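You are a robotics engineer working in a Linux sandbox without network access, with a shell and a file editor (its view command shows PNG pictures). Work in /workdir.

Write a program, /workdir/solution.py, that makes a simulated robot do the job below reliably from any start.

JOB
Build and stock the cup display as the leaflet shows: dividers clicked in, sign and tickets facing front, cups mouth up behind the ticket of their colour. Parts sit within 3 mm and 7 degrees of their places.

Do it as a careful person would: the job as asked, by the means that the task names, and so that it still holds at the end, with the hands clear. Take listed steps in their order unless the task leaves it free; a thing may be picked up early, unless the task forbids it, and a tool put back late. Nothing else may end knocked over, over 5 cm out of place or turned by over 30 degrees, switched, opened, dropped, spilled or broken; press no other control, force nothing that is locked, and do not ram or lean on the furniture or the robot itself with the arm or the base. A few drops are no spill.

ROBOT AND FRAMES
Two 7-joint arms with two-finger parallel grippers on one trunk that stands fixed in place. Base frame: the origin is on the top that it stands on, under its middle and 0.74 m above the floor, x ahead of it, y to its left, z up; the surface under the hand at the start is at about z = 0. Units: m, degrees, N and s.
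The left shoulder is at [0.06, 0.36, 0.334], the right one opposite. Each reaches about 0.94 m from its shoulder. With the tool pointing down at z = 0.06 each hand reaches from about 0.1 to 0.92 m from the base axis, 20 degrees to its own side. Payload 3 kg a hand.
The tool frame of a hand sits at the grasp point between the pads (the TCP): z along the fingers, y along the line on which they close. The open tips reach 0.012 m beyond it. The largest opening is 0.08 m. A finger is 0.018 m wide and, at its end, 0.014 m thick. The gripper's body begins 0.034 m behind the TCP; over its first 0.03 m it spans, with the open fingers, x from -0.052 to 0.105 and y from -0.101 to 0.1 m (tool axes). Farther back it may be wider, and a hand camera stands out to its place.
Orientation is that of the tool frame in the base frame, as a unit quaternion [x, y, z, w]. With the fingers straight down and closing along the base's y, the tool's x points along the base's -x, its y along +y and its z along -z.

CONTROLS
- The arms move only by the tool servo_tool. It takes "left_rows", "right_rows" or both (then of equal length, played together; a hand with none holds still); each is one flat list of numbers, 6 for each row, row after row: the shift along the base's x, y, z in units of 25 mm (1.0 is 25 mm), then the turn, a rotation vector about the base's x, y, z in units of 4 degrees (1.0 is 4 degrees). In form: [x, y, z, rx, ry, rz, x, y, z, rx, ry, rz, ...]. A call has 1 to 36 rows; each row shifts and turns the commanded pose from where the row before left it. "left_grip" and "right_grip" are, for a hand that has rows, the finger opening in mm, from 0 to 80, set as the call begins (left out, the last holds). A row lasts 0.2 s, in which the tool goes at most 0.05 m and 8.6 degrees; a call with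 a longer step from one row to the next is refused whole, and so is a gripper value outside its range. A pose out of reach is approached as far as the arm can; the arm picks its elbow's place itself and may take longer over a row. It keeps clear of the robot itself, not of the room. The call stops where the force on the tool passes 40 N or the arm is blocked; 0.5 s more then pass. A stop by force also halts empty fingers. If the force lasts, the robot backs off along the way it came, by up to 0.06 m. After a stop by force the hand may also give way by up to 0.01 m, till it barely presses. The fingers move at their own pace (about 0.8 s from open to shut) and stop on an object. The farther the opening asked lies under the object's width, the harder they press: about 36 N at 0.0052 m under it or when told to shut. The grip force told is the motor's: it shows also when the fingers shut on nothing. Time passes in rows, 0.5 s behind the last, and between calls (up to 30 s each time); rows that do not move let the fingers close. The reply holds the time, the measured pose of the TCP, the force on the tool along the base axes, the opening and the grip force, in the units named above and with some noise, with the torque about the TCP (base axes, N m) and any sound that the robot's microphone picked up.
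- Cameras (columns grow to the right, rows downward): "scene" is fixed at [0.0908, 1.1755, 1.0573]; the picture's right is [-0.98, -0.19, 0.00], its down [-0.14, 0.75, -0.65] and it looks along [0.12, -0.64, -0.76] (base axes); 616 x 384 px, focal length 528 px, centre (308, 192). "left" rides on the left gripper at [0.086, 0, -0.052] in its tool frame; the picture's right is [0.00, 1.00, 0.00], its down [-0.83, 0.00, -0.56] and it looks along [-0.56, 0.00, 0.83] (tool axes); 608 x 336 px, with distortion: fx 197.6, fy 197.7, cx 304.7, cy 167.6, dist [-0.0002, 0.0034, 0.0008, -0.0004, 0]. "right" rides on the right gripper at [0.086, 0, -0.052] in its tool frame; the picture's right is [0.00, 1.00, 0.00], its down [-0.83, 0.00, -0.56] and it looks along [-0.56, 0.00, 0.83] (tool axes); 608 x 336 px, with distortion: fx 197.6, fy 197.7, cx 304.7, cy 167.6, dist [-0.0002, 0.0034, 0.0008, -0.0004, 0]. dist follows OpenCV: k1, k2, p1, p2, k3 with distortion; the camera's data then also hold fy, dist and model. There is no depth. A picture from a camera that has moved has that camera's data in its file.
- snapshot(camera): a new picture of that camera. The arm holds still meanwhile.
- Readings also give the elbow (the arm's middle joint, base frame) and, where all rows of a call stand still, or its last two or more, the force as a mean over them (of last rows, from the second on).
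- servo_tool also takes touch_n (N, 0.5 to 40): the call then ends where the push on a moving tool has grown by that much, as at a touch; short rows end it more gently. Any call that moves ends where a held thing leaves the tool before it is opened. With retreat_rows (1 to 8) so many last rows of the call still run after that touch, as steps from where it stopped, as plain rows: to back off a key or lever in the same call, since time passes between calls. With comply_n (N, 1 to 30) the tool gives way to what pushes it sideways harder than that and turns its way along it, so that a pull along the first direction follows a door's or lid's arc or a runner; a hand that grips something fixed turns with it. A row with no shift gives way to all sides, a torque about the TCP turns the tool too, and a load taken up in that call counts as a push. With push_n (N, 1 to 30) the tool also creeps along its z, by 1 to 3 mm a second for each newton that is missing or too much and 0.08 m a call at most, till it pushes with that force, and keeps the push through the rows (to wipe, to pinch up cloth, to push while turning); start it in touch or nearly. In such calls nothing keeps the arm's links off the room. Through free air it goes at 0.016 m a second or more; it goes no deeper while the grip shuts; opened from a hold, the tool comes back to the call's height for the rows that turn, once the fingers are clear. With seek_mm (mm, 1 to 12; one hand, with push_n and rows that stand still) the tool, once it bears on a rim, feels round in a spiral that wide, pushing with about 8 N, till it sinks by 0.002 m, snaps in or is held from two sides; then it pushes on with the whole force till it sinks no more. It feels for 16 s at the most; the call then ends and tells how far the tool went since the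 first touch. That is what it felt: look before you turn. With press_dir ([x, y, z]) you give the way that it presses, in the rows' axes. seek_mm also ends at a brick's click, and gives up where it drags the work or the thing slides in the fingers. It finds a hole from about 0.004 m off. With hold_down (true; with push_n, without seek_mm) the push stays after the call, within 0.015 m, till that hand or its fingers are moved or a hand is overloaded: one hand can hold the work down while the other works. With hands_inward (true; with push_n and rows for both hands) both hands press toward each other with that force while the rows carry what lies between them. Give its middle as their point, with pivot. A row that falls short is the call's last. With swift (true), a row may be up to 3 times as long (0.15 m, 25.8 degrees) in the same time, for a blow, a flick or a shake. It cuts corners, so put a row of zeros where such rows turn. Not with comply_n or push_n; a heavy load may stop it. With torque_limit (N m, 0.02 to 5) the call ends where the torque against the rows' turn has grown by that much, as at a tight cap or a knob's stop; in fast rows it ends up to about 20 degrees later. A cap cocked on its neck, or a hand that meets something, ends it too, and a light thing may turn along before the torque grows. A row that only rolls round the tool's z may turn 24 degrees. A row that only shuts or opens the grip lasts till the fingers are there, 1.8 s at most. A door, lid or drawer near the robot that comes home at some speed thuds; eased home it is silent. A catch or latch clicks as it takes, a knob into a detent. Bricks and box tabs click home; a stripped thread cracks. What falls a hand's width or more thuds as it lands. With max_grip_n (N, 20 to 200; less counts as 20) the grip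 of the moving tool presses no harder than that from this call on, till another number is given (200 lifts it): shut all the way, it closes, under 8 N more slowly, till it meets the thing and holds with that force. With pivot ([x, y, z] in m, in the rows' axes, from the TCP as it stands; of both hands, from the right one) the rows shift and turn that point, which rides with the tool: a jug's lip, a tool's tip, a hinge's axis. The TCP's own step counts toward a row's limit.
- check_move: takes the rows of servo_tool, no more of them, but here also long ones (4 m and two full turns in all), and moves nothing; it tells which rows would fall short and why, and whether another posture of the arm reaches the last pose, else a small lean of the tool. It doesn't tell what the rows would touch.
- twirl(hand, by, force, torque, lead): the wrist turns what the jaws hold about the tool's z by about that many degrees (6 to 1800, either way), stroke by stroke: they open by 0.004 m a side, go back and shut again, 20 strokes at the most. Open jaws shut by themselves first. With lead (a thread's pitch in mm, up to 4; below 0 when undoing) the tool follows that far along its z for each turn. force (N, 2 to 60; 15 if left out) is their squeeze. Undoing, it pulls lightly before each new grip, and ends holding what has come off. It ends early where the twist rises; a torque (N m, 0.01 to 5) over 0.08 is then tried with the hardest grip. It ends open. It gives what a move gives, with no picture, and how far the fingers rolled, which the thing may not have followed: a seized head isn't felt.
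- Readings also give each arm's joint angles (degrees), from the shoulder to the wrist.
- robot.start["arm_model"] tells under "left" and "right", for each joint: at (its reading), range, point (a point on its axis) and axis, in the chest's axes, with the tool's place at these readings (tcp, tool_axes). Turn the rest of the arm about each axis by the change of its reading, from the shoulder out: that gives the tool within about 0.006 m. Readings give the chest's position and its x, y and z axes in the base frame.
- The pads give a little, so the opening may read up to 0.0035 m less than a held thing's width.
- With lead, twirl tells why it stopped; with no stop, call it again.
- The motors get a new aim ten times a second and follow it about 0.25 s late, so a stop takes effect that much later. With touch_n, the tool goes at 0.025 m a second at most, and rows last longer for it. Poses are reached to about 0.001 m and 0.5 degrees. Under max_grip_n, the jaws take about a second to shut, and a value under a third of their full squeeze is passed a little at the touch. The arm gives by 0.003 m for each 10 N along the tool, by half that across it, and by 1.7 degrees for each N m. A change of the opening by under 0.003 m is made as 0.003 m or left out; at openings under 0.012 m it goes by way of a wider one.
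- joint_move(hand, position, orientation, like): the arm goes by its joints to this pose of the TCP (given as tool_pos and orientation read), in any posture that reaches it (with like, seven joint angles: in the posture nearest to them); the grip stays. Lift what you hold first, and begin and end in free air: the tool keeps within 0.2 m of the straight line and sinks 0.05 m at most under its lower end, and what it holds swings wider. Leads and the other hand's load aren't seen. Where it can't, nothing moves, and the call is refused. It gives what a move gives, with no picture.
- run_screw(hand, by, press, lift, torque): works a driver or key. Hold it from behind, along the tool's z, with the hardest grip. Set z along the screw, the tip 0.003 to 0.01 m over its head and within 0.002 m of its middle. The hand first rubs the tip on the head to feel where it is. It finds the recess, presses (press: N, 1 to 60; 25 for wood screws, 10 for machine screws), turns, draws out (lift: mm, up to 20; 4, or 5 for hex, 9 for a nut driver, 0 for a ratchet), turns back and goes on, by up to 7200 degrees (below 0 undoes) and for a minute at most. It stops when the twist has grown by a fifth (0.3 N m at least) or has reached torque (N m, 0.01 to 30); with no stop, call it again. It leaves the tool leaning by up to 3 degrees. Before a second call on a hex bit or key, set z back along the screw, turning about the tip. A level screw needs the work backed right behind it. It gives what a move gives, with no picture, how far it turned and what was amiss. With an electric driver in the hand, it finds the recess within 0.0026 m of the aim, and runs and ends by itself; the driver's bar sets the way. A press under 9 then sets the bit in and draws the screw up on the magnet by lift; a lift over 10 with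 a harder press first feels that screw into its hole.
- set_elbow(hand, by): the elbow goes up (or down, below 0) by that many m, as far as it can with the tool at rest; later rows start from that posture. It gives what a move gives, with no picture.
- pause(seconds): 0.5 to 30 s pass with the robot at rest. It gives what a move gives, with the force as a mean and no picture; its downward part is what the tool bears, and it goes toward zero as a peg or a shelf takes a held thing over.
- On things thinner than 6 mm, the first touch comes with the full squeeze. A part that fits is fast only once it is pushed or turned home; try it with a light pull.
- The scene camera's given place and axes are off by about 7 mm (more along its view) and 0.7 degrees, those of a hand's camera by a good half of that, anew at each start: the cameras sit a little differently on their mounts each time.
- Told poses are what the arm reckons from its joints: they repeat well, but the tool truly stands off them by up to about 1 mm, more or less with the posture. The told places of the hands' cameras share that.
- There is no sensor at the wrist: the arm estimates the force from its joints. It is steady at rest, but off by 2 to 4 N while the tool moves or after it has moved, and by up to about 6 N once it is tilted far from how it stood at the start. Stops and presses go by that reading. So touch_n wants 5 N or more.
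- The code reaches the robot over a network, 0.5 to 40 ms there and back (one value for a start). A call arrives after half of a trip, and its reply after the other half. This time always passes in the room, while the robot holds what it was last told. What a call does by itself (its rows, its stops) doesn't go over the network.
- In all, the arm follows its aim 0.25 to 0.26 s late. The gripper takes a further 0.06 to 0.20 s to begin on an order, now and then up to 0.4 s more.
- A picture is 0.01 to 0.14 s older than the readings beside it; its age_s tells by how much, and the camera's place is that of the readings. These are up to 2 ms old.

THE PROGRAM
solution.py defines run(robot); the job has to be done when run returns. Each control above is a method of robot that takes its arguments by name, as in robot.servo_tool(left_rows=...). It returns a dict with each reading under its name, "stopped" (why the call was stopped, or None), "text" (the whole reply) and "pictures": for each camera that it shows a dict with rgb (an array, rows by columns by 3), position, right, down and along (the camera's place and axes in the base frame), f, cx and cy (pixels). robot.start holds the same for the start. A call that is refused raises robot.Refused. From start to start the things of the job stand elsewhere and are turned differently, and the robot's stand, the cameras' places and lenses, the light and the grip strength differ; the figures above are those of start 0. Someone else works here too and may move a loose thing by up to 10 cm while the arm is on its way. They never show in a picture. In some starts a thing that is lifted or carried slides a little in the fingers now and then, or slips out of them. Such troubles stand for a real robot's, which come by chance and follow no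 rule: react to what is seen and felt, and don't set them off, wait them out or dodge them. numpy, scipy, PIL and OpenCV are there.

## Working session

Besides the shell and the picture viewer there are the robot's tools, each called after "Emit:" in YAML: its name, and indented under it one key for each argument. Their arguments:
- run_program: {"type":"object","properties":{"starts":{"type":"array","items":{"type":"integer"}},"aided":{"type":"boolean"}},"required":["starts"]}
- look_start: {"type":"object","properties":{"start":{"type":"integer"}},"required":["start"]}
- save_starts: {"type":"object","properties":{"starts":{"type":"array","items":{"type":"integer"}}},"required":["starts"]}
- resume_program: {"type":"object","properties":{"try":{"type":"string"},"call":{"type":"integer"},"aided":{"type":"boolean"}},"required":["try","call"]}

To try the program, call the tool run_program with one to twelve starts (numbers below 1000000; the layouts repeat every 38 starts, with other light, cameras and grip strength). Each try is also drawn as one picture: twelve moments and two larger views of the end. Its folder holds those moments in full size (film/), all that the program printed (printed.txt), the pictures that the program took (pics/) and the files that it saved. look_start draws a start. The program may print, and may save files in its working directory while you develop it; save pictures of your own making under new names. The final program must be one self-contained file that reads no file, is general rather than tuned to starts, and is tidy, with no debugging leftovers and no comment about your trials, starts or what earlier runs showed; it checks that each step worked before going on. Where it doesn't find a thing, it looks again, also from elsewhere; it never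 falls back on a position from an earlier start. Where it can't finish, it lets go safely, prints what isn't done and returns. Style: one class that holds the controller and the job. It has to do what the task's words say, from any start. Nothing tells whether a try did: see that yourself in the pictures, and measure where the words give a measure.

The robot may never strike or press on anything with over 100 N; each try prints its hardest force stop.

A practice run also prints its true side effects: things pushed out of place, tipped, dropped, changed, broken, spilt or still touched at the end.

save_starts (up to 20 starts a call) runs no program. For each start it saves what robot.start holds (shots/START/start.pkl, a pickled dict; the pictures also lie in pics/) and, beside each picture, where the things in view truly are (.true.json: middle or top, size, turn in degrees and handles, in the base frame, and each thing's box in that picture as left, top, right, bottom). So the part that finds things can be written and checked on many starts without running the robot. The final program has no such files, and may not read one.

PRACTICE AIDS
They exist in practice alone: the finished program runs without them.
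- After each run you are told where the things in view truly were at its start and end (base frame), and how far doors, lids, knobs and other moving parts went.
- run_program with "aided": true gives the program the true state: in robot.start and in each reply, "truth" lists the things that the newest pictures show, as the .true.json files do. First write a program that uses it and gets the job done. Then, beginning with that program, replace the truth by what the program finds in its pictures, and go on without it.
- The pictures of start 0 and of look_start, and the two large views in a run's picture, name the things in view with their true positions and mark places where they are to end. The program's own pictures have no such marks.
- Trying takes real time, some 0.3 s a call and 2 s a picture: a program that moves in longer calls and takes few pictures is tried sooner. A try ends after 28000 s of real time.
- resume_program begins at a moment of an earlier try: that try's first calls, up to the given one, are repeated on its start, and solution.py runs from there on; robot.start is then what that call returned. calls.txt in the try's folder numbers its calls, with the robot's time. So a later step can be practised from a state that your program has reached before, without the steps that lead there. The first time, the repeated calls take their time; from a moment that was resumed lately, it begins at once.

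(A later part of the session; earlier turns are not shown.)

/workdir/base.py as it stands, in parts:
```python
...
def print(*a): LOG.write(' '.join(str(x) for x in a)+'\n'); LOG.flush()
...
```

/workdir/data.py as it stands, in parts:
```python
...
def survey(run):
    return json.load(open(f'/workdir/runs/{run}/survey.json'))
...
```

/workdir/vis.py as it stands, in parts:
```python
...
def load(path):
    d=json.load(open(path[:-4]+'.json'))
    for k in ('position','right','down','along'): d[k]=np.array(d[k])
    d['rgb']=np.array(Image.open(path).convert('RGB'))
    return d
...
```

```bash
cd /workdir && cat src/e_motion.py src/g_handle.py
```

```text
class CupDisplay:
    """The controller and the job."""

    def __init__(self, robot):
        self.robot = robot
        self.now = robot.start
        self.aim = {hand: self.tool(hand) for hand in HANDS}
        self.load = dict.fromkeys(HANDS)
        self.things, self.places, self.heard = [], [], []
        self.fixtures = [TABLE, *WALLS]
        self.random = np.random.default_rng(0)

    # ------------------------------------------------------------ readings

    def tool(self, hand):
        return frame(self.now[f"{hand}_tool_pos"], Rotation.from_quat(self.now[f"{hand}_orientation"]).as_matrix())

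    def joints(self, hand):
        return np.radians(READING_SIGN * np.array(self.now[f"{hand}_joint angles"]) + READING_ZERO)

    def opening(self, hand):
        return self.now[f"{hand}_width"]

    # ------------------------------------------------------------ short straight moves

    def servo(self, hand, *poses, pace=0.03, rest=0, opening=None, **options):
        """Leads the tool through the poses at `pace` metres a row. False if it was stopped on the way."""
        rows, last = [], self.aim[hand]
        for pose in poses:
            move, spin = step_between(last, pose)
            count = int(np.ceil(max(norm(move) / pace, norm(spin) / min(8, 400 * pace), 1)))
            rows += [np.r_[move / 0.025, spin / 4] / count] * count
            last = pose
        rows += [np.zeros(6)] * rest
        if opening is not None:
            options[f"{hand}_grip"] = float(np.clip(opening / MM, 0, 80))
        for first in range(0, len(rows), 36):
            options[f"{hand}_rows"] = np.concatenate(rows[first:first + 36]).tolist()
            self.now = self.robot.servo_tool(**options)
            self.heard += [line for line in self.now["text"].splitlines() if line.startswith("heard")]
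            if self.now["stopped"] or "out of reach" in self.now["text"]:
                self.aim[hand] = self.tool(hand)
                return False
        self.aim[hand] = self.tool(hand) if "push_n" in options else last
        return True

    def set_opening(self, hand, opening, **options):
        self.servo(hand, rest=1, opening=opening, **options)
        for _ in range(4):
            before = self.opening(hand)
            if opening > 0 and abs(before - opening) < 1.5 * MM:
                return
            self.servo(hand, rest=1)
            if abs(self.opening(hand) - before) < 0.3 * MM:
                return

    # ------------------------------------------------------------ keeping clear

    def solids(self, without=()):
        held = [load.item for load in self.load.values() if load]
        standing = [item for item in self.things if not any(item is other for other in (*without, *held))]
        return self.fixtures + [row for item in standing for row in solids_of(item)]

    def on_tool(self, hand):
        load = self.load[hand]
        spheres = hand_spheres(self.opening(hand))
        return np.vstack([spheres, part_spheres(load.item.kind, load.pose)]) if load else spheres

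    def slack(self, hand, joints, on_tool, solids, margin, other_joints=None):
        """How much more room each posture has than it needs."""
        centres, radii = arm_spheres(hand, joints, on_tool)
        other = OTHER[hand]
        others, other_radii = arm_spheres(
            other, self.joints(other) if other_joints is None else other_joints, self.on_tool(other))
        low, high = centres.min((0, 1)) - 0.16, centres.max((0, 1)) + 0.16
        near = ((others[0] > low) & (others[0] < high)).all(1)
        shoulder, forearm, riding = slice(0, 10), slice(22, 28), slice(len(LINK_SPHERES), None)
        margins = np.r_[np.full(len(LINK_SPHERES), ARM_MARGIN), np.full(len(on_tool), margin)]
        free, sizes = centres[:, 10:], radii[10:]
        return np.min([
            (solid_gaps(free, sizes, solids) - margins[10:]).min(1),
            solid_gaps(free, sizes, ROBOT_SOLIDS).min(1),
            sphere_gaps(centres, radii, others[0, near], other_radii[near]) - ARM_MARGIN,
            sphere_gaps(centres[:, 22:], radii[22:], centres[:, shoulder], radii[shoulder]) - ARM_MARGIN,
            sphere_gaps(centres[:, riding], radii[riding], centres[:, forearm], radii[forearm]) - ARM_MARGIN], 0)

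    def posture_for(self, hand, poses, on_tool, solids, margin, other_joints=None):
        """The easiest posture at the last pose from which the tool can go straight along the poses."""
        joints = postures(hand, poses[0])
        joints = joints[(limit_gap(joints) > 0.05) & (joints[:, 3] < -0.7)]
        cost = (0.25 * joints[:, 2] ** 2 + 0.15 * joints[:, 4] ** 2 + 2 * np.exp(-limit_gap(joints) / 0.15)
                + 0.15 * np.abs(joints - self.joints(hand)) @ JOINT_LEVER)
        order = np.argsort(cost)
        for batch in (order[:8:2], order[8::max(1, len(order) // 24)]):
            kept, price = joints[batch], cost[batch]
            for index, pose in enumerate(poses):
                if len(kept) and index:
                    kept, arrived = follow(hand, kept, pose)
                    good = arrived & (limit_gap(kept) > 0.04) & (kept[:, 3] < -0.65)
                    kept, price = kept[good], price[good]
                if len(kept):
                    slack = self.slack(hand, kept, on_tool, solids, margin, other_joints)
                    kept, price = kept[slack > 0], (price + 0.3 * np.exp(-np.abs(slack) / 0.005))[slack > 0]
            if len(kept):
                return SimpleNamespace(joints=kept[price.argmin()], cost=price.min())
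        return None

    # ------------------------------------------------------------ long moves

    def route(self, hand, goal):
        """Postures that lead to the goal through free air."""
        start, on_tool, solids = self.joints(hand), self.on_tool(hand), self.solids() + [LOW_THINGS]
        ends = np.array([start, goal])
        tight = np.minimum(self.slack(hand, ends, on_tool, solids, TRAVEL_MARGIN), 0) - 2 * MM

        def length(a, b):
            return np.abs(a - b) @ JOINT_LEVER

        def roomy(joints):
            needed = np.minimum((tight + 0.05 * length(joints[:, None], ends)).min(1), 0)
            return self.slack(hand, joints, on_tool, solids, TRAVEL_MARGIN) >= needed

        def advance(origin, target):
            """The last free posture on the straight way to the target."""
            way = np.linspace(origin, target, int(length(origin, target) / 0.03) + 2)
            for first in range(1, len(way), 16):
                free = roomy(way[first:first + 16])
                if not free.all():
                    return way[max(first + free.argmin() - 2, 0)]
            return target

        def grow(tree, target):
            """Extends a tree of ways toward the target and returns the new way."""
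            nearest = tree[length(np.array([way[-1] for way in tree]), target).argmin()]
            end = advance(nearest[-1], target)
            if length(end, nearest[-1]) < 1e-6:
                return nearest
            middle = (nearest[-1] + end) / 2
            tree += [nearest + [middle], nearest + [middle, end]]
            return tree[-1]

        def straightened(way):
            last = next(k for k in range(len(way) - 1, 0, -1) if k == 1 or advance(way[0], way[k]) is way[k])
            return [way[last]] + (straightened(way[last:]) if last < len(way) - 1 else [])

        trees = [[start]], [[goal]]
        for attempt in range(500):
            side = attempt % 2
            if attempt == 0:
                target = start
            elif attempt < 7:
                rise = shift(0.02 * ((attempt - 1) // 2), 0, 0.07 * ((attempt + 1) // 2))
                target = follow(hand, ends[side], rise @ tool_pose(hand, ends[side]), 6)[0][0]
            else:
                blend = self.random.dirichlet((0.5, 0.5, 0.5)) @ [start, goal, RAISED]
                target = blend + self.random.normal(0, min(0.2 + attempt / 150, 0.9), 7)
            way = grow(trees[side], np.clip(target, JOINT_LOW + 0.04, JOINT_HIGH - 0.04) if attempt else start)
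            back = grow(trees[1 - side], way[-1])
            if length(way[-1], back[-1]) < 1e-6:
                whole = way + back[-2::-1]
                return straightened(whole[::-1] if side else whole)
        raise RuntimeError(f"no free way for the {hand} arm")

    def joint_step(self, hand, goal):
        """One straight move in the joints, cut in two where it would swing wide or is refused."""
        start, pose = self.joints(hand), tool_pose(hand, goal)
        way = link_frames(hand, np.linspace(start, goal, 13))[1][:, -1]
        if (norm(way - np.linspace(way[0], way[-1], 13)).max() < 0.12
                and way[:, 2].min() > min(way[0, 2], way[-1, 2]) - 0.03):
            try:
                self.now = self.robot.joint_move(
                    hand=hand, position=pose[:3, 3].tolist(),
                    orientation=Rotation.from_matrix(pose[:3, :3]).as_quat().tolist(),
                    like=((np.degrees(goal) - READING_ZERO) * READING_SIGN).tolist())
            except self.robot.Refused:
                if np.abs(goal - start).max() < 0.15:
                    raise RuntimeError(f"the {hand} arm refused a move") from None
            else:
                self.aim[hand] = pose
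                if self.now["stopped"] or norm(self.tool(hand)[:3, 3] - pose[:3, 3]) > 4 * MM:
                    self.aim[hand] = self.tool(hand)
                    raise RuntimeError(f"the {hand} arm was stopped on its way")
                return
        self.joint_step(hand, (start + goal) / 2)
        self.joint_step(hand, goal)

    def travel(self, hand, goal):
        if np.abs(goal - self.joints(hand)).max() > 0.02:
            for joints in self.route(hand, goal):
                self.joint_step(hand, joints)

    def park(self, hand):
        if np.abs(RAISED - self.joints(hand)).max() > 0.1:
            self.travel(hand, RAISED)

    def go_to(self, hand, pose):
        """Takes the tool to a pose in free air. False if no posture reaches it."""
        found = self.posture_for(hand, [pose], self.on_tool(hand), self.solids() + [LOW_THINGS], TRAVEL_MARGIN)
        if found:
            self.travel(hand, found.joints)
        return bool(found)

    # ------------------------------------------------------------ choosing a grasp

    def approach(self, hand, item, stages, clearance):
        """The posture above the last of some low tool poses, each with its opening, from which the hand reaches all."""
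        key = (hand, id(item), *((np.round(tool, 4) + 0.0).tobytes() for tool, _ in stages), stages[0][1])
            if id(item) not in self.known:
                self.known[id(item)] = np.array(self.solids(without=[item]))
            self.known[key] = self.search_approach(hand, stages, self.known[id(item)], LIFT[item.kind], clearance)

    def search_approach(self, hand, stages, solids, lift, clearance):
        gap = FAR
        for tool, opening in stages:
            spheres = hand_spheres(opening)
            centres = np.array([apply(shift(z=up) @ tool, spheres[:, :3]) for up in (0, 0.008, 0.02)])
            gap = min(gap, solid_gaps(centres, spheres[:, 3], solids).min() - clearance)
            if gap < 0 or solid_gaps(centres, spheres[:, 3], ROBOT_SOLIDS).min() < 0:
                return None
        poses = [tool for tool, _ in stages]
        poses += [shift(z=share * lift) @ poses[-1] for share in (0.5, 1)]
        found = self.posture_for(hand, poses, BODY_SPHERES, solids, -0.01, RAISED)
        if found:
            found.cost += np.exp(-gap / (2 * MM))
        return found

    def way_to_take(self, hand, item, hold):
        clearance = min(1 * MM, (hold.opening - hold.width) / 2 - 1.5 * MM) if upright(item) else -0.5 * MM
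        return self.approach(hand, item, [(item.pose @ hold.pose, hold.opening)], clearance)

    def way_to_leave(self, hand, item, hold, place):
        """The cheapest way to leave the part at the place: its end pose, its leading side and the posture above."""
        ways = []
        for end, side in itertools.product(alike(item.kind, place.pose), hold.sides if place.slotted else (0,)):
            stages = [(shift(z=hold.drop * abs(side)) @ end @ hold.pose, hold.release)]
            if side:
                entry = pitched(item.kind, side, 0, 0, 4 * MM, ENTRY_PITCH[item.kind])
                stages.append((end @ entry @ hold.pose, hold.width))
            way = self.approach(hand, item, stages, -0.5 * MM if hold.drop else 0.5 * MM)
            if way:
                ways.append(SimpleNamespace(hand=hand, hold=hold, end=end, side=side, joints=way.joints, cost=way.cost))
        return min(ways, key=lambda way: way.cost, default=None)

    def plan_transfer(self, item, place, bound=np.inf):
        """The cheapest way in which one hand takes an upright part and leaves it at the place."""
        best = None
        for hold, hand in itertools.product(grasps_from_above(item.kind) if upright(item) else (), HANDS):
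            if hold.cost + 1.0 > bound:
                break
            leave = self.way_to_leave(hand, item, hold, place)
            take = leave and hold.cost + leave.cost < bound and self.way_to_take(hand, item, hold)
            if take and hold.cost + take.cost + leave.cost < bound:
                bound = hold.cost + take.cost + leave.cost
                best = SimpleNamespace(item=item, place=place, hand=hand, hold=hold, joints=take.joints,
                                       meeting=None, leave=leave, cost=bound)
        return best

    def plan_meeting(self, giver, first, second):
        """Where in the air, and in which postures, one hand can pass a part to the other."""
        taker, solids = OTHER[giver], self.solids() + [LOW_THINGS]
        back, wrist = shift(z=-BACK_OFF), np.array([(0, 0, -0.12, 0.01)])
        for pose in meeting_poses(giver, first, second):
            give = self.posture_for(giver, [pose @ first.pose @ back, pose @ first.pose],
                                    hand_spheres(first.opening), solids, TRAVEL_MARGIN, RAISED)
            take = give and self.posture_for(taker, [pose @ second.pose, pose @ second.pose @ back],
                                             wrist, solids, TRAVEL_MARGIN, give.joints)
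            if take and give.cost + take.cost < 2.5:
                return SimpleNamespace(give=give.joints, take=take.joints)
        return None

    def plan_handover(self, item, place, bound=np.inf):
        """A way in which one hand picks up a fallen part and the other takes it over by its top."""
        if upright(item):
            return None
        takes = [(hand, hold, self.way_to_take(hand, item, hold))
                 for hold, hand in itertools.product(grasps_when_fallen(item), HANDS)]
        takes = sorted((take for take in takes if take[2]), key=lambda take: take[1].cost + take[2].cost)
        for hand, first, take in takes:
            cost = first.cost + take.cost
            for second in grasps_from_above(item.kind) if cost < bound else ():
                leave = hands_apart(first, second) and self.way_to_leave(OTHER[hand], item, second, place)
                meeting = leave and self.plan_meeting(hand, first, second)
                if meeting:
                    return SimpleNamespace(item=item, place=place, hand=hand, hold=first, joints=take.joints,
                                           meeting=meeting, leave=leave, cost=cost)
        return None

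    def resting_spots(self, item):
        """Clear spots in and around the tray on which a part can stand for a while."""
        spots = [(x, y, SEAT) for y in LANES.values() for x in (-0.03, 0.03)]
        spots += [(x, y, 0) for x, y in ((0.15, -0.08), (0.15, 0), (0, -0.18), (0, 0.18), (0.08, 0.2), (0, 0.25))]
        others = self.solids(without=[item])[1:]
        for (x, y, z), yaw in itertools.product(spots, (0, 90, 180, 270)):
            pose = self.tray.pose @ planar(x, y, yaw, z + SIZE[item.kind][2] / 2)
            spheres = part_spheres(item.kind, shift(z=0.02) @ pose)
            if solid_gaps(spheres[:, :3], spheres[:, 3], others).min() > 10 * MM:
                yield SimpleNamespace(pose=pose, slotted=False)

    def plan_regrasp(self, item, place, bound=np.inf):
        """A way to stand a part on a spot from which it can be taken anew and brought to its place."""
        best, pose = None, item.pose
        for spot in self.resting_spots(item) if upright(item) else ():
            item.pose = spot.pose
            second = self.plan_transfer(item, place, bound - 1.0)
            item.pose = pose
            first = second and self.plan_transfer(item, spot, bound - second.cost)
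            if first:
                best, bound = first, first.cost + second.cost - 0.3
                best.cost += second.cost
        return best

    def ways_to_take(self, item):
        for hold, hand in itertools.product(grasps_from_above(item.kind), HANDS):
            way = self.way_to_take(hand, item, hold)
            if way and way.cost < 3:
                yield SimpleNamespace(item=item, hand=hand, hold=hold, joints=way.joints)

    def move_stand(self, stand, pose):
        """Notes that a rack or holder now stands elsewhere, with the parts in it."""
        for item in self.things:
            if item.stand is stand:
                item.pose = pose @ inverse(stand.pose) @ item.pose
        stand.pose, self.known = pose, {}

    def plan_drag(self, rack):
        """If a card is out of reach, a way to draw the rack a little by another, so that all are within reach."""
        cards = [item for item in self.things if item.stand is rack]
        self.known, here = {}, rack.pose
        reachable = [card for card in cards if next(self.ways_to_take(card), None)]
        if len(reachable) in (0, len(cards)):
            return None
        handles = [way for card in reachable for way in itertools.islice(self.ways_to_take(card), 4)]
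        others, plan = self.solids(without=[rack, *cards])[1:], None
        for distance, angle in itertools.product((0.025, 0.04), (0, 40, -40, 75, -75, 110)):
            step = apply(turn("z", angle), (distance, 0, 0)) + rack.home[:3, 3] - here[:3, 3]
            spheres = part_spheres("rack", frame(step) @ here)
            if not plan and solid_gaps(spheres[:, :3], spheres[:, 3], others).min() > 3 * MM:
                self.move_stand(rack, frame(step) @ here)
                if all(next(self.ways_to_take(card), None) for card in cards):
                    plan = next((way for way in handles if self.way_to_take(way.hand, way.item, way.hold)), None)
                if plan:
                    plan.step = step
                self.move_stand(rack, here)
        return plan

    def plan_next(self, kind):
        """The plan for the next part of a kind. The middle lane's card never goes in last, for want of room."""
        places = [place for place in self.places if place.kind == kind and not place.item]
        if kind in ("stop", "ticket") and len(places) == 2:
            places = [place for place in places if place.lane == 0] or places
        if kind == "divider":
            places = places[:1]
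        loose = [item for item in self.things if item.kind == kind and not item.place]
        self.known = {}
        for planner, good_enough in ((self.plan_transfer, 2), (self.plan_handover, 2), (self.plan_regrasp, 6)):
            best = None
            if planner == self.plan_regrasp:
                middle = np.mean([item.pose[:3, 3] for item in loose] or [np.zeros(3)], 0)
                loose.sort(key=lambda item: norm(item.pose[:3, 3] - middle))
            for place, item in itertools.product(places, loose):
                if item.colour == place.colour and not (best and best.cost < good_enough):
                    best = planner(item, place, best.cost if best else np.inf) or best
            if best:
                return best
        raise RuntimeError(f"no way to bring a {kind} to its place")
```

```bash
cd /workdir && cat src/h_insert.py src/i_job.py dev.py aided.py build.sh
```

```text
    # ------------------------------------------------------------ taking and leaving

    def grip(self, hand, item, hold):
        """Shuts the fingers on a part. False if they end at another width than its own."""
        self.set_opening(hand, 0, max_grip_n=20 if item.kind == "cup" else 200)
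        self.load[hand] = SimpleNamespace(item=item, hold=hold, pose=inverse(hold.pose))
        if not self.holds(hand):
            self.load[hand] = None
            self.set_opening(hand, hold.opening)
        return bool(self.load[hand])

    def holds(self, hand):
        width = self.load[hand].hold.width
        return max(width - 12 * MM, width / 2) < self.opening(hand) < width + 2.5 * MM

    def check_load(self, hand):
        if not self.holds(hand):
            item, self.load[hand] = self.load[hand].item, None
            raise RuntimeError(f"a {item.kind} slipped out of the {hand} hand")

    def rise(self, hand, height):
        self.servo(hand, shift(z=min(height, 0.02)) @ self.aim[hand], pace=5 * MM)
        if height > 0.02:
            self.servo(hand, shift(z=height - 0.02) @ self.aim[hand])

    def reach_down(self, hand, tool, hold):
        """Lowers the open hand round a part. Where the fingers have little room, they feel for the gap."""
        narrow = hold.opening - hold.width < 4 * MM
        for aside in np.array([0, 1.2, -1.2, 2.4, -2.4, 0.6, -0.6, 1.8, -1.8, 3.3, -3.3] if narrow else [0]) * MM:
            goal = tool @ shift(y=aside)
            if not self.servo(hand, shift(z=0.02 if narrow else 0.035) @ goal, touch_n=12):
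                return False
            self.servo(hand, goal, touch_n=5 if narrow else 8, pace=3 * MM)
            if norm(self.tool(hand)[:3, 3] - goal[:3, 3]) < 2.5 * MM:
                return True
            if not self.now["stopped"]:
                return False
            self.rise(hand, 4 * MM)
        return False

    def take_hold(self, plan):
        hand, item, hold = plan.hand, plan.item, plan.hold
        self.park(OTHER[hand])
        self.set_opening(hand, hold.opening)
        self.travel(hand, plan.joints)
        self.look_again(hand, item)
        if not (self.reach_down(hand, item.pose @ hold.pose, hold) and self.grip(hand, item, hold)):
            self.rise(hand, LIFT[item.kind])
            raise RuntimeError(f"the {hand} hand missed a {item.kind}")

    def pick(self, plan):
        self.take_hold(plan)
        self.rise(plan.hand, LIFT[plan.item.kind])
        self.check_load(plan.hand)

    def drag(self, plan):
        hand, rack = plan.hand, plan.item.stand
        self.take_hold(plan)
        start = self.tool(hand)[:3, 3]
        self.servo(hand, frame(plan.step) @ self.aim[hand], touch_n=12, pace=4 * MM)
        self.move_stand(rack, frame((self.tool(hand)[:3, 3] - start) * (1, 1, 0)) @ rack.pose)
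        self.set_opening(hand, plan.hold.release)
        self.load[hand] = None
        self.rise(hand, LIFT[plan.item.kind])

    def hand_over(self, plan):
        giver, taker, second = plan.hand, plan.leave.hand, plan.leave.hold
        self.travel(giver, plan.meeting.give)
        self.check_load(giver)
        self.set_opening(taker, second.opening)
        self.travel(taker, plan.meeting.take)
        tool = self.tool(giver) @ self.load[giver].pose @ second.pose
        taken = self.servo(taker, tool, touch_n=8, pace=5 * MM) and self.grip(taker, plan.item, second)
        leaving = giver if taken else taker
        if taken:
            self.set_opening(giver, plan.hold.opening)
            self.load[giver] = None
        self.servo(leaving, self.aim[leaving] @ shift(z=-BACK_OFF), pace=0.01)
        self.park(leaving)
        if not taken:
            raise RuntimeError(f"the {taker} hand missed the {plan.item.kind} in the other hand")

    def insert(self, hand, end, side):
        """Sets one lower corner into the slot, slides it to the slot's end, levels the part and lowers it."""
        load = self.load[hand]
        kind, pitch = load.item.kind, ENTRY_PITCH[load.item.kind]

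        def lead(*offsets, **options):
            return self.servo(hand, end @ pitched(kind, side, *offsets) @ inverse(load.pose), **options)

        def felt():
            return slot_offsets(kind, side, inverse(end) @ self.tool(hand) @ load.pose)

        self.heard.clear()
        if not lead(-ENTRY_INSET, 0, -20 * MM, pitch, touch_n=12):
            raise RuntimeError(f"the {kind} met something above its slot")
        if not lead(-ENTRY_INSET, 0, 4 * MM, pitch, touch_n=5, pace=1.5 * MM):
            rim = felt()[2]
            self.servo(hand, rest=10, push_n=8, seek_mm=4, press_dir=[0, 0, -1])
            if felt()[2] < rim + 2 * MM:
                raise RuntimeError(f"the {kind} did not find its slot")
        along, across, sink = felt()
        sink = min(sink - 0.5 * MM, 4 * MM)
        lead(along, across, sink, pitch, pace=2 * MM)
        lead(6 * MM, across, sink, pitch, touch_n=5, pace=1 * MM)
        along, across, _ = felt()
        lead(along + 0.2 * MM, across, sink, 0, pace=2 * MM)
        bottom = SLOT_DEPTH - load.hold.drop if load.hold.drop else SLOT_DEPTH + 6 * MM
        lead(along - 0.2 * MM, across, bottom, 0, touch_n=8, pace=1.5 * MM)
        if kind == "divider":
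            seat = felt()[2]
            for depth in np.arange(6, 13, 2) * MM:
                if not self.heard:
                    lead(along - 0.2 * MM, across, seat + depth, 0, pace=2 * MM, rest=1)
            lead(along - 0.2 * MM, across, felt()[2], 0, pace=2 * MM)

    def set_down(self, hand, end):
        tool = end @ inverse(self.load[hand].pose)
        if not self.servo(hand, shift(z=0.02) @ tool, touch_n=8, pace=0.01):
            raise RuntimeError("the part met something above its place")
        self.servo(hand, shift(z=-0.7 * MM) @ tool, touch_n=5, pace=2 * MM, rest=1)

    def put(self, plan):
        leave, item = plan.leave, plan.item
        hand = leave.hand
        self.travel(hand, leave.joints)
        self.check_load(hand)
        self.check_hold(hand)
        if leave.side:
            self.insert(hand, leave.end, leave.side)
        else:
            self.set_down(hand, leave.end)
        self.check_load(hand)
        self.set_opening(hand, leave.hold.release)
        self.load[hand], item.pose, item.stand = None, leave.end, None
        self.rise(hand, LIFT[item.kind])
        self.check_placed(hand, item)
        if any(plan.place is place for place in self.places):
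            plan.place.item, item.place = item, plan.place

    def carry_out(self, plan):
        self.pick(plan)
        if plan.meeting:
            self.hand_over(plan)
        self.put(plan)

    # ------------------------------------------------------------ the job

    def do_step(self, kind):
        setbacks = 0
        while any(place.kind == kind and not place.item for place in self.places):
            try:
                drag = kind in ("stop", "ticket") and self.plan_drag(self.rack)
                if drag:
                    self.drag(drag)
                self.carry_out(self.plan_next(kind))
            except RuntimeError as setback:
                print(f"Trying again: {setback}.")
                setbacks += 1
                if setbacks > 3:
                    raise
                self.recover()

    def run(self):
        self.survey()
        for kind in SIZE_ORDER:
            self.do_step(kind)
        for hand in HANDS:
            self.park(hand)


# ======== development only
import time as _time, pickle as _pickle, traceback as _tb
np.set_printoptions(suppress=True,linewidth=200)
_LOG=None
def log(*a):
    global _LOG
    if _LOG is None: _LOG=open('log.txt','w')
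    _LOG.write(' '.join(str(x) for x in a)+'\n'); _LOG.flush()
def mm(v): return (np.asarray(v)*1000).round(1)
def extra(s): return [l[:90] for l in s.now['text'].split('\n') if not l.startswith(('left_','right_','time_s','chest','left joints','right joints','stop'))]
def show(s,h,tag=''):
    d,r=step_between(s.aim[h],s.tool(h))
    log(tag,h[0],mm(s.tool(h)[:3,3]),'e',mm(d),r.round(1),'F',np.round(s.now[h+'_ft_force']).astype(int),'w',mm(s.opening(h)),(s.now['stopped'] or '')[:110],extra(s) or '')
def truth_of(reply):
    T=reply.get('truth',[]); return T['things'] if isinstance(T,dict) else T
def truth_things(T):
    out=[]
    for t in T:
        n=t['name'];c=t['centre'];col=next((k for k in LANES if k in n),None); it=None
        if 'divider' in n: it=thing('divider',planar(c[0],c[1],t['yaw']+90,c[2])@turn('x',t['tilt']*(t['tilt']>45)))
        elif 'front stop' in n: it=thing('stop',planar(c[0],c[1],t['yaw']+180,c[2]))
        elif 'price ticket' in n: it=thing('ticket',planar(c[0],c[1],t['yaw']+180,c[2]),col)
        elif n=='header sign': it=thing('sign',planar(c[0],c[1],t['yaw']+180,c[2]))
        elif n.startswith('small') and n.endswith('cup'): it=thing('cup',planar(c[0],c[1],0,c[2]),col)
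        if it: it.raw=(t['yaw'],t['tilt']); out.append(it)
    return out
def hdesc(h):
    z=h.pose[:3,2]
    return f"w{h.width*1000:.0f} lean{np.degrees(np.arccos(-z[2])):.0f} at{mm(h.pose[:3,3]).astype(int).tolist()} op{h.opening*1000:.0f}".replace(', ',',')
def desc(p):
    if not p: return None
    return f"{p.item.kind} {p.item.colour or ''} {mm(p.item.pose[:2,3])} {p.hand[0]} {hdesc(p.hold)}"+(f" -> {hdesc(p.leave.hold)}" if p.meeting else '')+f" to {mm(p.leave.end[:2,3])} side{p.leave.side} c{p.cost:.1f}"
def camera_pose(position,azimuth,lean):
    return frame(position)@turn('z',azimuth)@turn('y',34-lean)@DOWN@shift(*-CAMERA[:3,3])
def trace():
    "log every low servo call"
    old=CupDisplay.servo
    def servo(s,hand,*poses,**k):
        r=old(s,hand,*poses,**k); c=getattr(s,'ctx',None)
        if c:
            end,side=c; L=s.load[hand]; P=inverse(end)@s.tool(hand)@L.pose
            log('   ',mm(slot_offsets(L.item.kind,side,P)),'rot',Rotation.from_matrix(P[:3,:3]).as_rotvec(degrees=True).round(1),'F',(end[:3,:3].T@s.now[hand+'_ft_force']).round().astype(int),'w',mm(s.opening(hand)),'seek' if 'seek_mm' in k else '',(s.now['stopped'] or '')[29:60],[e for e in extra(s) if 'heard' in e] or '')
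        elif s.now['stopped'] or extra(s): show(s,hand,'  !')
        return r
    CupDisplay.servo=servo
    ins=CupDisplay.insert
    def insert(s,hand,end,side):
        s.ctx=(end,side)
        try: return ins(s,hand,end,side)
        finally: s.ctx=None
    CupDisplay.insert=insert
    co=CupDisplay.carry_out
    def carry_out(s,p):
        log(f"[{s.now['time_s']:.0f}s {_time.time()-T0:.0f}r]",desc(p)); return co(s,p)
    CupDisplay.carry_out=carry_out
T0=_time.time()
def complete(things):
    "fill in the rack, the holder and cards missing from the truth"
    t=next((t for t in things if t.kind=='ticket'),None)
    if t is None: return things
    R=t.pose@shift(-{'green':1,'red':0,'yellow':-1}[t.colour]*.068,-.024); R[2,3]=0
    new=[thing('ticket',R@shift(k*.068,.024,.023),c) for c,k in (('green',1),('red',0),('yellow',-1))]+[thing('stop',R@shift(k*.068,-.024,.03)) for k in (1,0,-1)]
    keep=[]
    for t in things+new:
        if not any(o.kind==t.kind and norm(o.pose[:3,3]-t.pose[:3,3])<.006 for o in keep): keep.append(t)
    keep.append(thing('rack',R))
    for t in keep:
        if t.kind in('stop','ticket') and np.abs(apply(inverse(R),t.pose[:3,3])[:2]).tolist()<[.08,.03] and abs(apply(inverse(R),t.pose[:3,3])[1])<.03: t.stand=keep[-1]
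    for t in things:
        if t.kind=='sign': H=t.pose.copy(); H[2,3]=0; keep.append(thing('holder',H)); break
    return keep
def snap(s,h):
    r=s.robot.snapshot(camera=h); return truth_things(truth_of(r))
def nearest(seen,item,pos):
    c=[t for t in seen if t.kind==item.kind and t.colour==item.colour]
    return min(c,key=lambda t:norm(t.pose[:3,3]-pos),default=None)
def gather(s,y):
    seen=[]
    for dy in (.3,0,-.3):
        h='left' if y+dy>0 else 'right'; s.park(OTHER[h])
        if s.go_to(h,camera_pose((.25,y+dy,.36),0,14)):
            for t in snap(s,h):
                if not any(o.kind==t.kind and norm(o.pose[:3,3]-t.pose[:3,3])<.004 for o in seen): seen.append(t)
    return seen
def survey(s):
    things=truth_things(truth_of(s.robot.start))
    c=sorted((t for t in things if t.kind=='cup' and t.colour=='green'),key=lambda t:t.pose[0,3])[0]
    y=.33+round((c.pose[1,3]-.148)/.05)*.05; s.y=y
    s.tray=thing('tray',planar(.302,y,0)); s.places=places_in(s.tray.pose); s.things=things+[s.tray]
    s.fixtures+=[solid(shift(.615,y+.1,.133)@turn('y',35.6)@shift(.05),(.06,.22,.17))]
    s.park('left'); s.park('right'); s.things=complete(gather(s,y))+[s.tray]; s.rack=next(t for t in s.things if t.kind=='rack'); log('tray',y,'things',len(s.things))
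    n=sum(t.kind=='divider' for t in s.things); log('dividers',n)
    if n<4: s.places=[p for k,p in enumerate(s.places) if not (p.kind=='divider' and k>=n)]
def look_again(s,h,item):
    t=nearest(snap(s,h),item,item.pose[:3,3])
    if not t: log('  not in truth'); return
    d=t.pose[:3,3]-item.pose[:3,3]
    if norm(d)>.004: log('  MOVED',mm(d),t.raw); raise RuntimeError('moved')
    item.pose[:3,3]=t.pose[:3,3]
def check_hold(s,h):
    L=s.load[h]; P=s.tool(h)@L.pose; t=nearest(snap(s,h),L.item,P[:3,3])
    if t:
        d=P[:3,:3].T@(t.pose[:3,3]-P[:3,3]); log('  held',mm(d),t.raw,'tilt %.0f'%np.degrees(np.arccos(P[2,2])),'w',mm(s.opening(h)),'SLID' if norm(d)>.002 else '')
def check_placed(s,h,item):
    t=nearest(snap(s,h),item,item.pose[:3,3])
    if t:
        d=t.pose[:3,3]-item.pose[:3,3]; log('  placed',mm(d),t.raw,'BAD' if norm(d)>.0025 else '')
def recover(s):
    log('  RECOVER',_tb.format_exc().splitlines()[-1])
    for h in HANDS:
        s.rise(h,.06)
        if s.load[h]: raise SystemExit
    seen=gather(s,s.y); done=[t for t in s.things if t.place]
    for t in seen:
        if t.raw[1]>5: log('   fallen',t.kind,mm(t.pose[:3,3]),t.raw)
        o=nearest(s.things,t,t.pose[:3,3])
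        if o and not o.place and norm(o.pose[:3,3]-t.pose[:3,3])<.12:
            if norm(o.pose[:3,3]-t.pose[:3,3])>.002: log('   moved',t.kind,mm(t.pose[:3,3]-o.pose[:3,3]))
            o.pose=t.pose
for f in (survey,look_again,check_hold,check_placed,recover): setattr(CupDisplay,f.__name__,f)
trace()
def run(robot):
    s=CupDisplay(robot); s.survey()
    for kind in SIZE_ORDER:
        try: s.do_step(kind)
        except RuntimeError as e: log('GIVE UP',kind,e)
        except SystemExit: return
    log('end',s.now['time_s'],round(_time.time()-T0))
#!/bin/bash
# build.sh [extra files] -> solution.py
cd /workdir; cat src/[a-y]_*.py "$@" > solution.py
```

```bash
cd /workdir && cat ex14.py data.py sight.py
```

```text
def looking_at(target,azimuth,lean,distance):
    return frame(target)@turn('z',azimuth)@turn('y',-lean)@shift(z=distance)@turn('y',34)@DOWN@shift(*-CAMERA[:3,3])
def run(robot):
    import json
    s=CupDisplay(robot); T={}; meta=[]
    def shot(h,tag):
        r=robot.snapshot(camera=h); meta.append((h,tag))
        for t in truth_of(r): T[(t['name'],tuple(t['centre']))]=t
    things=truth_things(truth_of(robot.start))
    c=sorted((t for t in things if t.kind=='cup' and t.colour=='green'),key=lambda t:t.pose[0,3])[0]
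    y=.33+round((c.pose[1,3]-.148)/.05)*.05
    s.fixtures+=[solid(shift(.4,0,0),(2,2,.16)),solid(shift(1.08,0,0),(.5,2,.28))]
    s.park('left'); s.park('right')
    for h in HANDS:
        V=[('cal',looking_at((.302,y,.02),az,ln,d)) for az,ln,d in ((90,20,.28),(0,20,.28),(-90,20,.28))]
        V+=[('front',camera_pose((.22,y+dy,.36),0,14)) for dy in (-.4,-.2,0,.2,.4) if (y+dy>0)==(h=='left') or dy==0]
        V+=[('back',camera_pose((.42,y+dy,.38),0,10)) for dy in (.3,.1,-.1,-.3) if (y+dy>0)==(h=='left')]
        for tag,P in V:
            try:
                if s.go_to(h,P): shot(h,tag)
                else: log('unreachable',h,tag,mm(P[:3,3]))
            except RuntimeError as e: log(h,tag,e)
        s.park(h)
    json.dump(dict(y=y,meta=meta,truth=list(T.values())),open('survey.json','w')); log('end',s.now['time_s'],round(_time.time()-T0),_time.strftime('%H:%M:%S'))
import sys,json,glob,os; sys.path.insert(0,'/workdir')
import numpy as np
from PIL import Image
def pictures(run):
    out=[]
    for f in sorted(glob.glob(f'/workdir/runs/{run}/pics/*.png')):
        n=os.path.basename(f)
        if n.startswith('000') or 'scene' in n: continue
        d=json.load(open(f[:-4]+'.json')); d['rgb']=np.array(Image.open(f).convert('RGB')); d['name']=n
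        out.append((n[4:-4],d))
    return out
def survey(run):
    return json.load(open(f'/workdir/runs/{run}/survey.json'))
RUNS=[os.path.basename(os.path.dirname(f)) for f in sorted(glob.glob('/workdir/runs/*/survey.json'))]
from data import *
from solution import *
import solution as S
def views_of(run,mounts=None):
    mounts=mounts or {h:np.eye(4) for h in HANDS}
    V=[]
    for h,d in pictures(run):
        v=view_of(h,d,mounts[h],.08,hand_spheres(.08)); v.rgb=d['rgb']; v.name=d['name']; V.append(v)
    return V
def overlay(v,sets,sc=2,crop=None,gain=1.5):
    im=cv2.resize(np.clip(v.rgb*gain,0,255).astype(np.uint8),None,fx=sc,fy=sc,interpolation=cv2.INTER_CUBIC); allp=[]
    for e,pose in sets:
        m=match(v,e,pose,.002)
        if not m: continue
        p=project(v,apply(pose,m.points)); allp.append(p)
        for q,n,w,o in zip(p,m.normals,m.weight,m.offset):
            t=n[::-1]*(1,-1)*.7; f=lambda a:tuple(np.round(((a+.5)*sc-.5)*16).astype(int))
            cv2.line(im,f(q-t),f(q+t),(0,255,0) if w>.4 and abs(o)<1.3 else (255,0,255),1,cv2.LINE_AA,4)
    if crop:
        c=np.vstack(allp).mean(0) if allp else np.array([304,168]); c=np.clip(c,np.array(crop)/2,np.array([608,336])-np.array(crop)/2)
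        x,y=((c-np.array(crop)/2)*sc).astype(int); im=im[y:y+crop[1]*sc,x:x+crop[0]*sc]
    return im[::-1,::-1]
def save(ims,cols,name='/workdir/tmp/m.png'):
    ims=list(ims); ims+=[ims[0]*0]*(-len(ims)%cols)
    Image.fromarray(np.vstack([np.hstack(ims[i:i+cols]) for i in range(0,len(ims),cols)])).save(name)
import pickle
def cal(run):
    V=views_of(run); calibrated(V); e=edges_of('tray')
    c=candidates(V,e,(.1,-.6),(.6,.8),np.arange(-20,21,2),1); M,tray=calibrated(V,fitted(V,e,c[0][1])); return V,M,tray
def line_offsets(samples):
    "samples: (view, edges, pose); mean outward offset in mm of each model line"
    acc={}
    for v,e,p in samples:
        m=match(v,e,p,.003)
        if not m: continue
        err,own,_=misfit(m,p); E=e[m.seen]
        for r,er,o,w in zip(E,err,own,m.weight):
            t=r[TANGENT]; key=tuple(((r[POINT]-t*dot(r[POINT],t))*1000).round(0)+0.)+tuple(np.abs(t).round(0))
            acc.setdefault(key,[]).append(np.r_[er,w,o[:3]])
    for k,a in sorted(acc.items()):
        a=np.array(a)
        if len(a)>20: print([int(x) for x in k],len(a),'w%.2f'%a[:,1].mean(),mm(robust_step(a[:,2:],a[:,0],a[:,1]/len(a)*30,np.full(3,.003**-2),np.zeros(3),1.)))
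```

```bash
cd /workdir && cat mont.py; ls runs/029_start1/pics | head -60 | tr '\n' ' '; python3 -c "
import json
for s in (1,2,3,7,8,11):
    d=json.load(open(f'runs/029_start{s}/survey.json')); print(s,d['y'],d['meta']); print(sorted(set(t['name'] for t in d['truth'])))
" | cut -c1-700; cat tmp/t8.py
```

```text
import sys
from PIL import Image, ImageDraw
# mont.py out cols scale rot files...  (file:x0,y0,x1,y1 crops)
out,cols,sc,rot=sys.argv[1],int(sys.argv[2]),float(sys.argv[3]),int(sys.argv[4])
ims=[]
for f in sys.argv[5:]:
    c=None
    if ':' in f: f,c=f.split(':'); c=[int(x) for x in c.split(',')]
    im=Image.open(f).convert('RGB')
    if c: im=im.crop(c)
    if rot: im=im.rotate(rot,expand=True)
    im=im.resize((int(im.width*sc),int(im.height*sc)),Image.BICUBIC)
    ImageDraw.Draw(im).text((3,3),f.split('/')[-1][:-4],fill=(255,255,0))
    ims.append(im)
w=max(i.width for i in ims);h=max(i.height for i in ims)
o=Image.new('RGB',(w*cols,h*((len(ims)+cols-1)//cols)))
for k,i in enumerate(ims): o.paste(i,((k%cols)*w,(k//cols)*h))
o.save(out)
000_left.json 000_left.png 000_right.json 000_right.png 000_scene.json 000_scene.png 006_left.json 006_left.png 008_left.json 008_left.png 011_left.json 011_left.png 013_left.json 013_left.png 015_left.json 015_left.png 018_left.json 018_left.png 020_left.json 020_left.png 022_left.json 022_left.png 024_left.json 024_left.png 029_right.json 029_right.png 032_right.json 032_right.png 035_right.json 035_right.png 038_right.json 038_right.png 1 0.33 [['left', 'cal'], ['left', 'front'], ['left', 'front'], ['left', 'front'], ['left', 'front'], ['left', 'back'], ['left', 'back'], ['left', 'back'], ['left', 'back'], ['right', 'cal'], ['right', 'cal'], ['right', 'cal'], ['right', 'front']]
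['front stop', 'green price ticket', 'header sign', 'lane divider', 'red price ticket', 'small green cup', 'small red cup', 'small yellow cup', 'yellow price ticket']
2 0.33 [['left', 'cal'], ['left', 'front'], ['left', 'front'], ['left', 'front'], ['left', 'front'], ['left', 'back'], ['left', 'back'], ['left', 'back'], ['left', 'back'], ['right', 'cal'], ['right', 'cal'], ['right', 'cal'], ['right', 'front']]
['front stop', 'green price ticket', 'header sign', 'lane divider', 'red price ticket', 'small green cup', 'small red cup', 'small yellow cup', 'yellow price ticket']
3 0.13 [['left', 'cal'], ['left', 'cal'], ['left', 'cal'], ['left', 'front'], ['left', 'front'], ['left', 'front'], ['left', 'back'], ['left', 'back'], ['left', 'back'], ['right', 'cal'], ['right', 'cal'], ['right', 'cal'], ['right', 'front'], ['right', 'front'], ['right', 'front'], ['right', 'back']]
['front stop', 'green price ticket', 'header sign', 'lane divider', 'red price ticket', 'small green cup', 'small red cup', 'small yellow cup', 'yellow price ticket']
7 0.02999999999999997 [['left', 'cal'], ['left', 'cal'], ['left', 'cal'], ['left', 'front'], ['left', 'front'], ['left', 'front'], ['left', 'back'], ['left', 'back'], ['right', 'cal'], ['right', 'cal'], ['right', 'cal'], ['right', 'front'], ['right', 'front'], ['right', 'front'], ['right', 'back'], ['right', 'back']]
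['front stop', 'green price ticket', 'header sign', 'lane divider', 'red price ticket', 'small green cup', 'small red cup', 'small yellow cup', 'yellow price ticket']
8 0.43000000000000005 [['left', 'cal'], ['left', 'cal'], ['left', 'front'], ['left', 'front'], ['left', 'front'], ['left', 'front'], ['left', 'front'], ['left', 'back'], ['left', 'back'], ['left', 'back'], ['left', 'back']]
['front stop', 'green price ticket', 'header sign', 'lane divider', 'red price ticket', 'small green cup', 'small red cup', 'small yellow cup', 'yellow price ticket']
11 0.18 [['left', 'cal'], ['left', 'cal'], ['left', 'cal'], ['left', 'front'], ['left', 'front'], ['left', 'front'], ['left', 'back'], ['left', 'back'], ['left', 'back'], ['right', 'cal'], ['right', 'cal'], ['right', 'cal'], ['right', 'front'], ['right', 'front'], ['right', 'front'], ['right', 'back']]
['front stop', 'green price ticket', 'header sign', 'lane divider', 'red price ticket', 'small green cup', 'small red cup', 'small yellow cup', 'yellow price ticket']
import sys; sys.path.insert(0,'/workdir')
from sight import *
ims=[]
for run in RUNS:
    V,M,tray=cal(run)
    e=edge((-205,0,8),(205,0,8),-Y,WARM)
    e=np.vstack([e]+[edge((210*s,-3,10),(210*s,-40,10),-s*X,WARM) for s in (1,-1)])
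    c=candidates(V,e,(.4,-.7),(.7,.8),np.arange(60,121,1.5),3)
    print(run,mm(tray[1,3]),[(round(float(a),2),mm(p[:2,3]).tolist(),round(yaw_of(p))) for a,p in c])
    if run in('029_start3',):
        P=c[0][1]@shift(z=.008)@turn('x',36)@shift(z=.148)
        for v in V:
            if v.name[:3] in ('021','023','045','012'):
                b,a=np.meshgrid(np.arange(200,-170,-.8),np.arange(240,-240,-.8),indexing='ij')
                im=np.clip(sampled(v.rgb.astype(np.float32),project(v,apply(P,np.dstack([a,0*a,b])*MM)))*2,0,255).astype(np.uint8).copy()
                cv2.rectangle(im,(int(30/.8),int(52/.8)),(int(450/.8),int(348/.8)),(255,0,0)); ims.append(im)
save(ims,2)
```

View /workdir/start0/pics/000_scene.png

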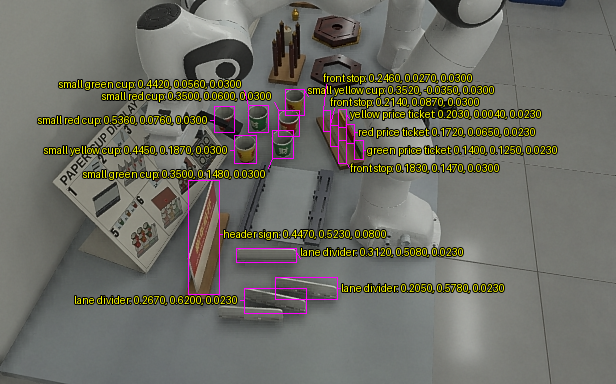

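```bash
cd /workdir && python3 mont.py tmp/m.png 3 0.9 180 runs/029_start3/pics/0{13,15,17,20,22,24,39,41,43}*.png 2>&1 | tail -1; ls runs/029_start3/pics/*.png | xargs -n1 basename | tr '\n' ' '
```

```text
FileNotFoundError: [Errno 2] No such file or directory: 'runs/029_start3/pics/013*.png'
000_left.png 000_right.png 000_scene.png 005_left.png 007_left.png 009_left.png 012_left.png 014_left.png 016_left.png 018_left.png 021_left.png 023_left.png 027_right.png 029_right.png 033_right.png 038_right.png 040_right.png 042_right.png 045_right.png 
```

```bash
cd /workdir && python3 mont.py tmp/m.png 3 0.9 180 runs/029_start3/pics/0{12,14,16,18,21,23,38,42,45}*.png 2>&1 | tail -1
```

```text
(no output)
```

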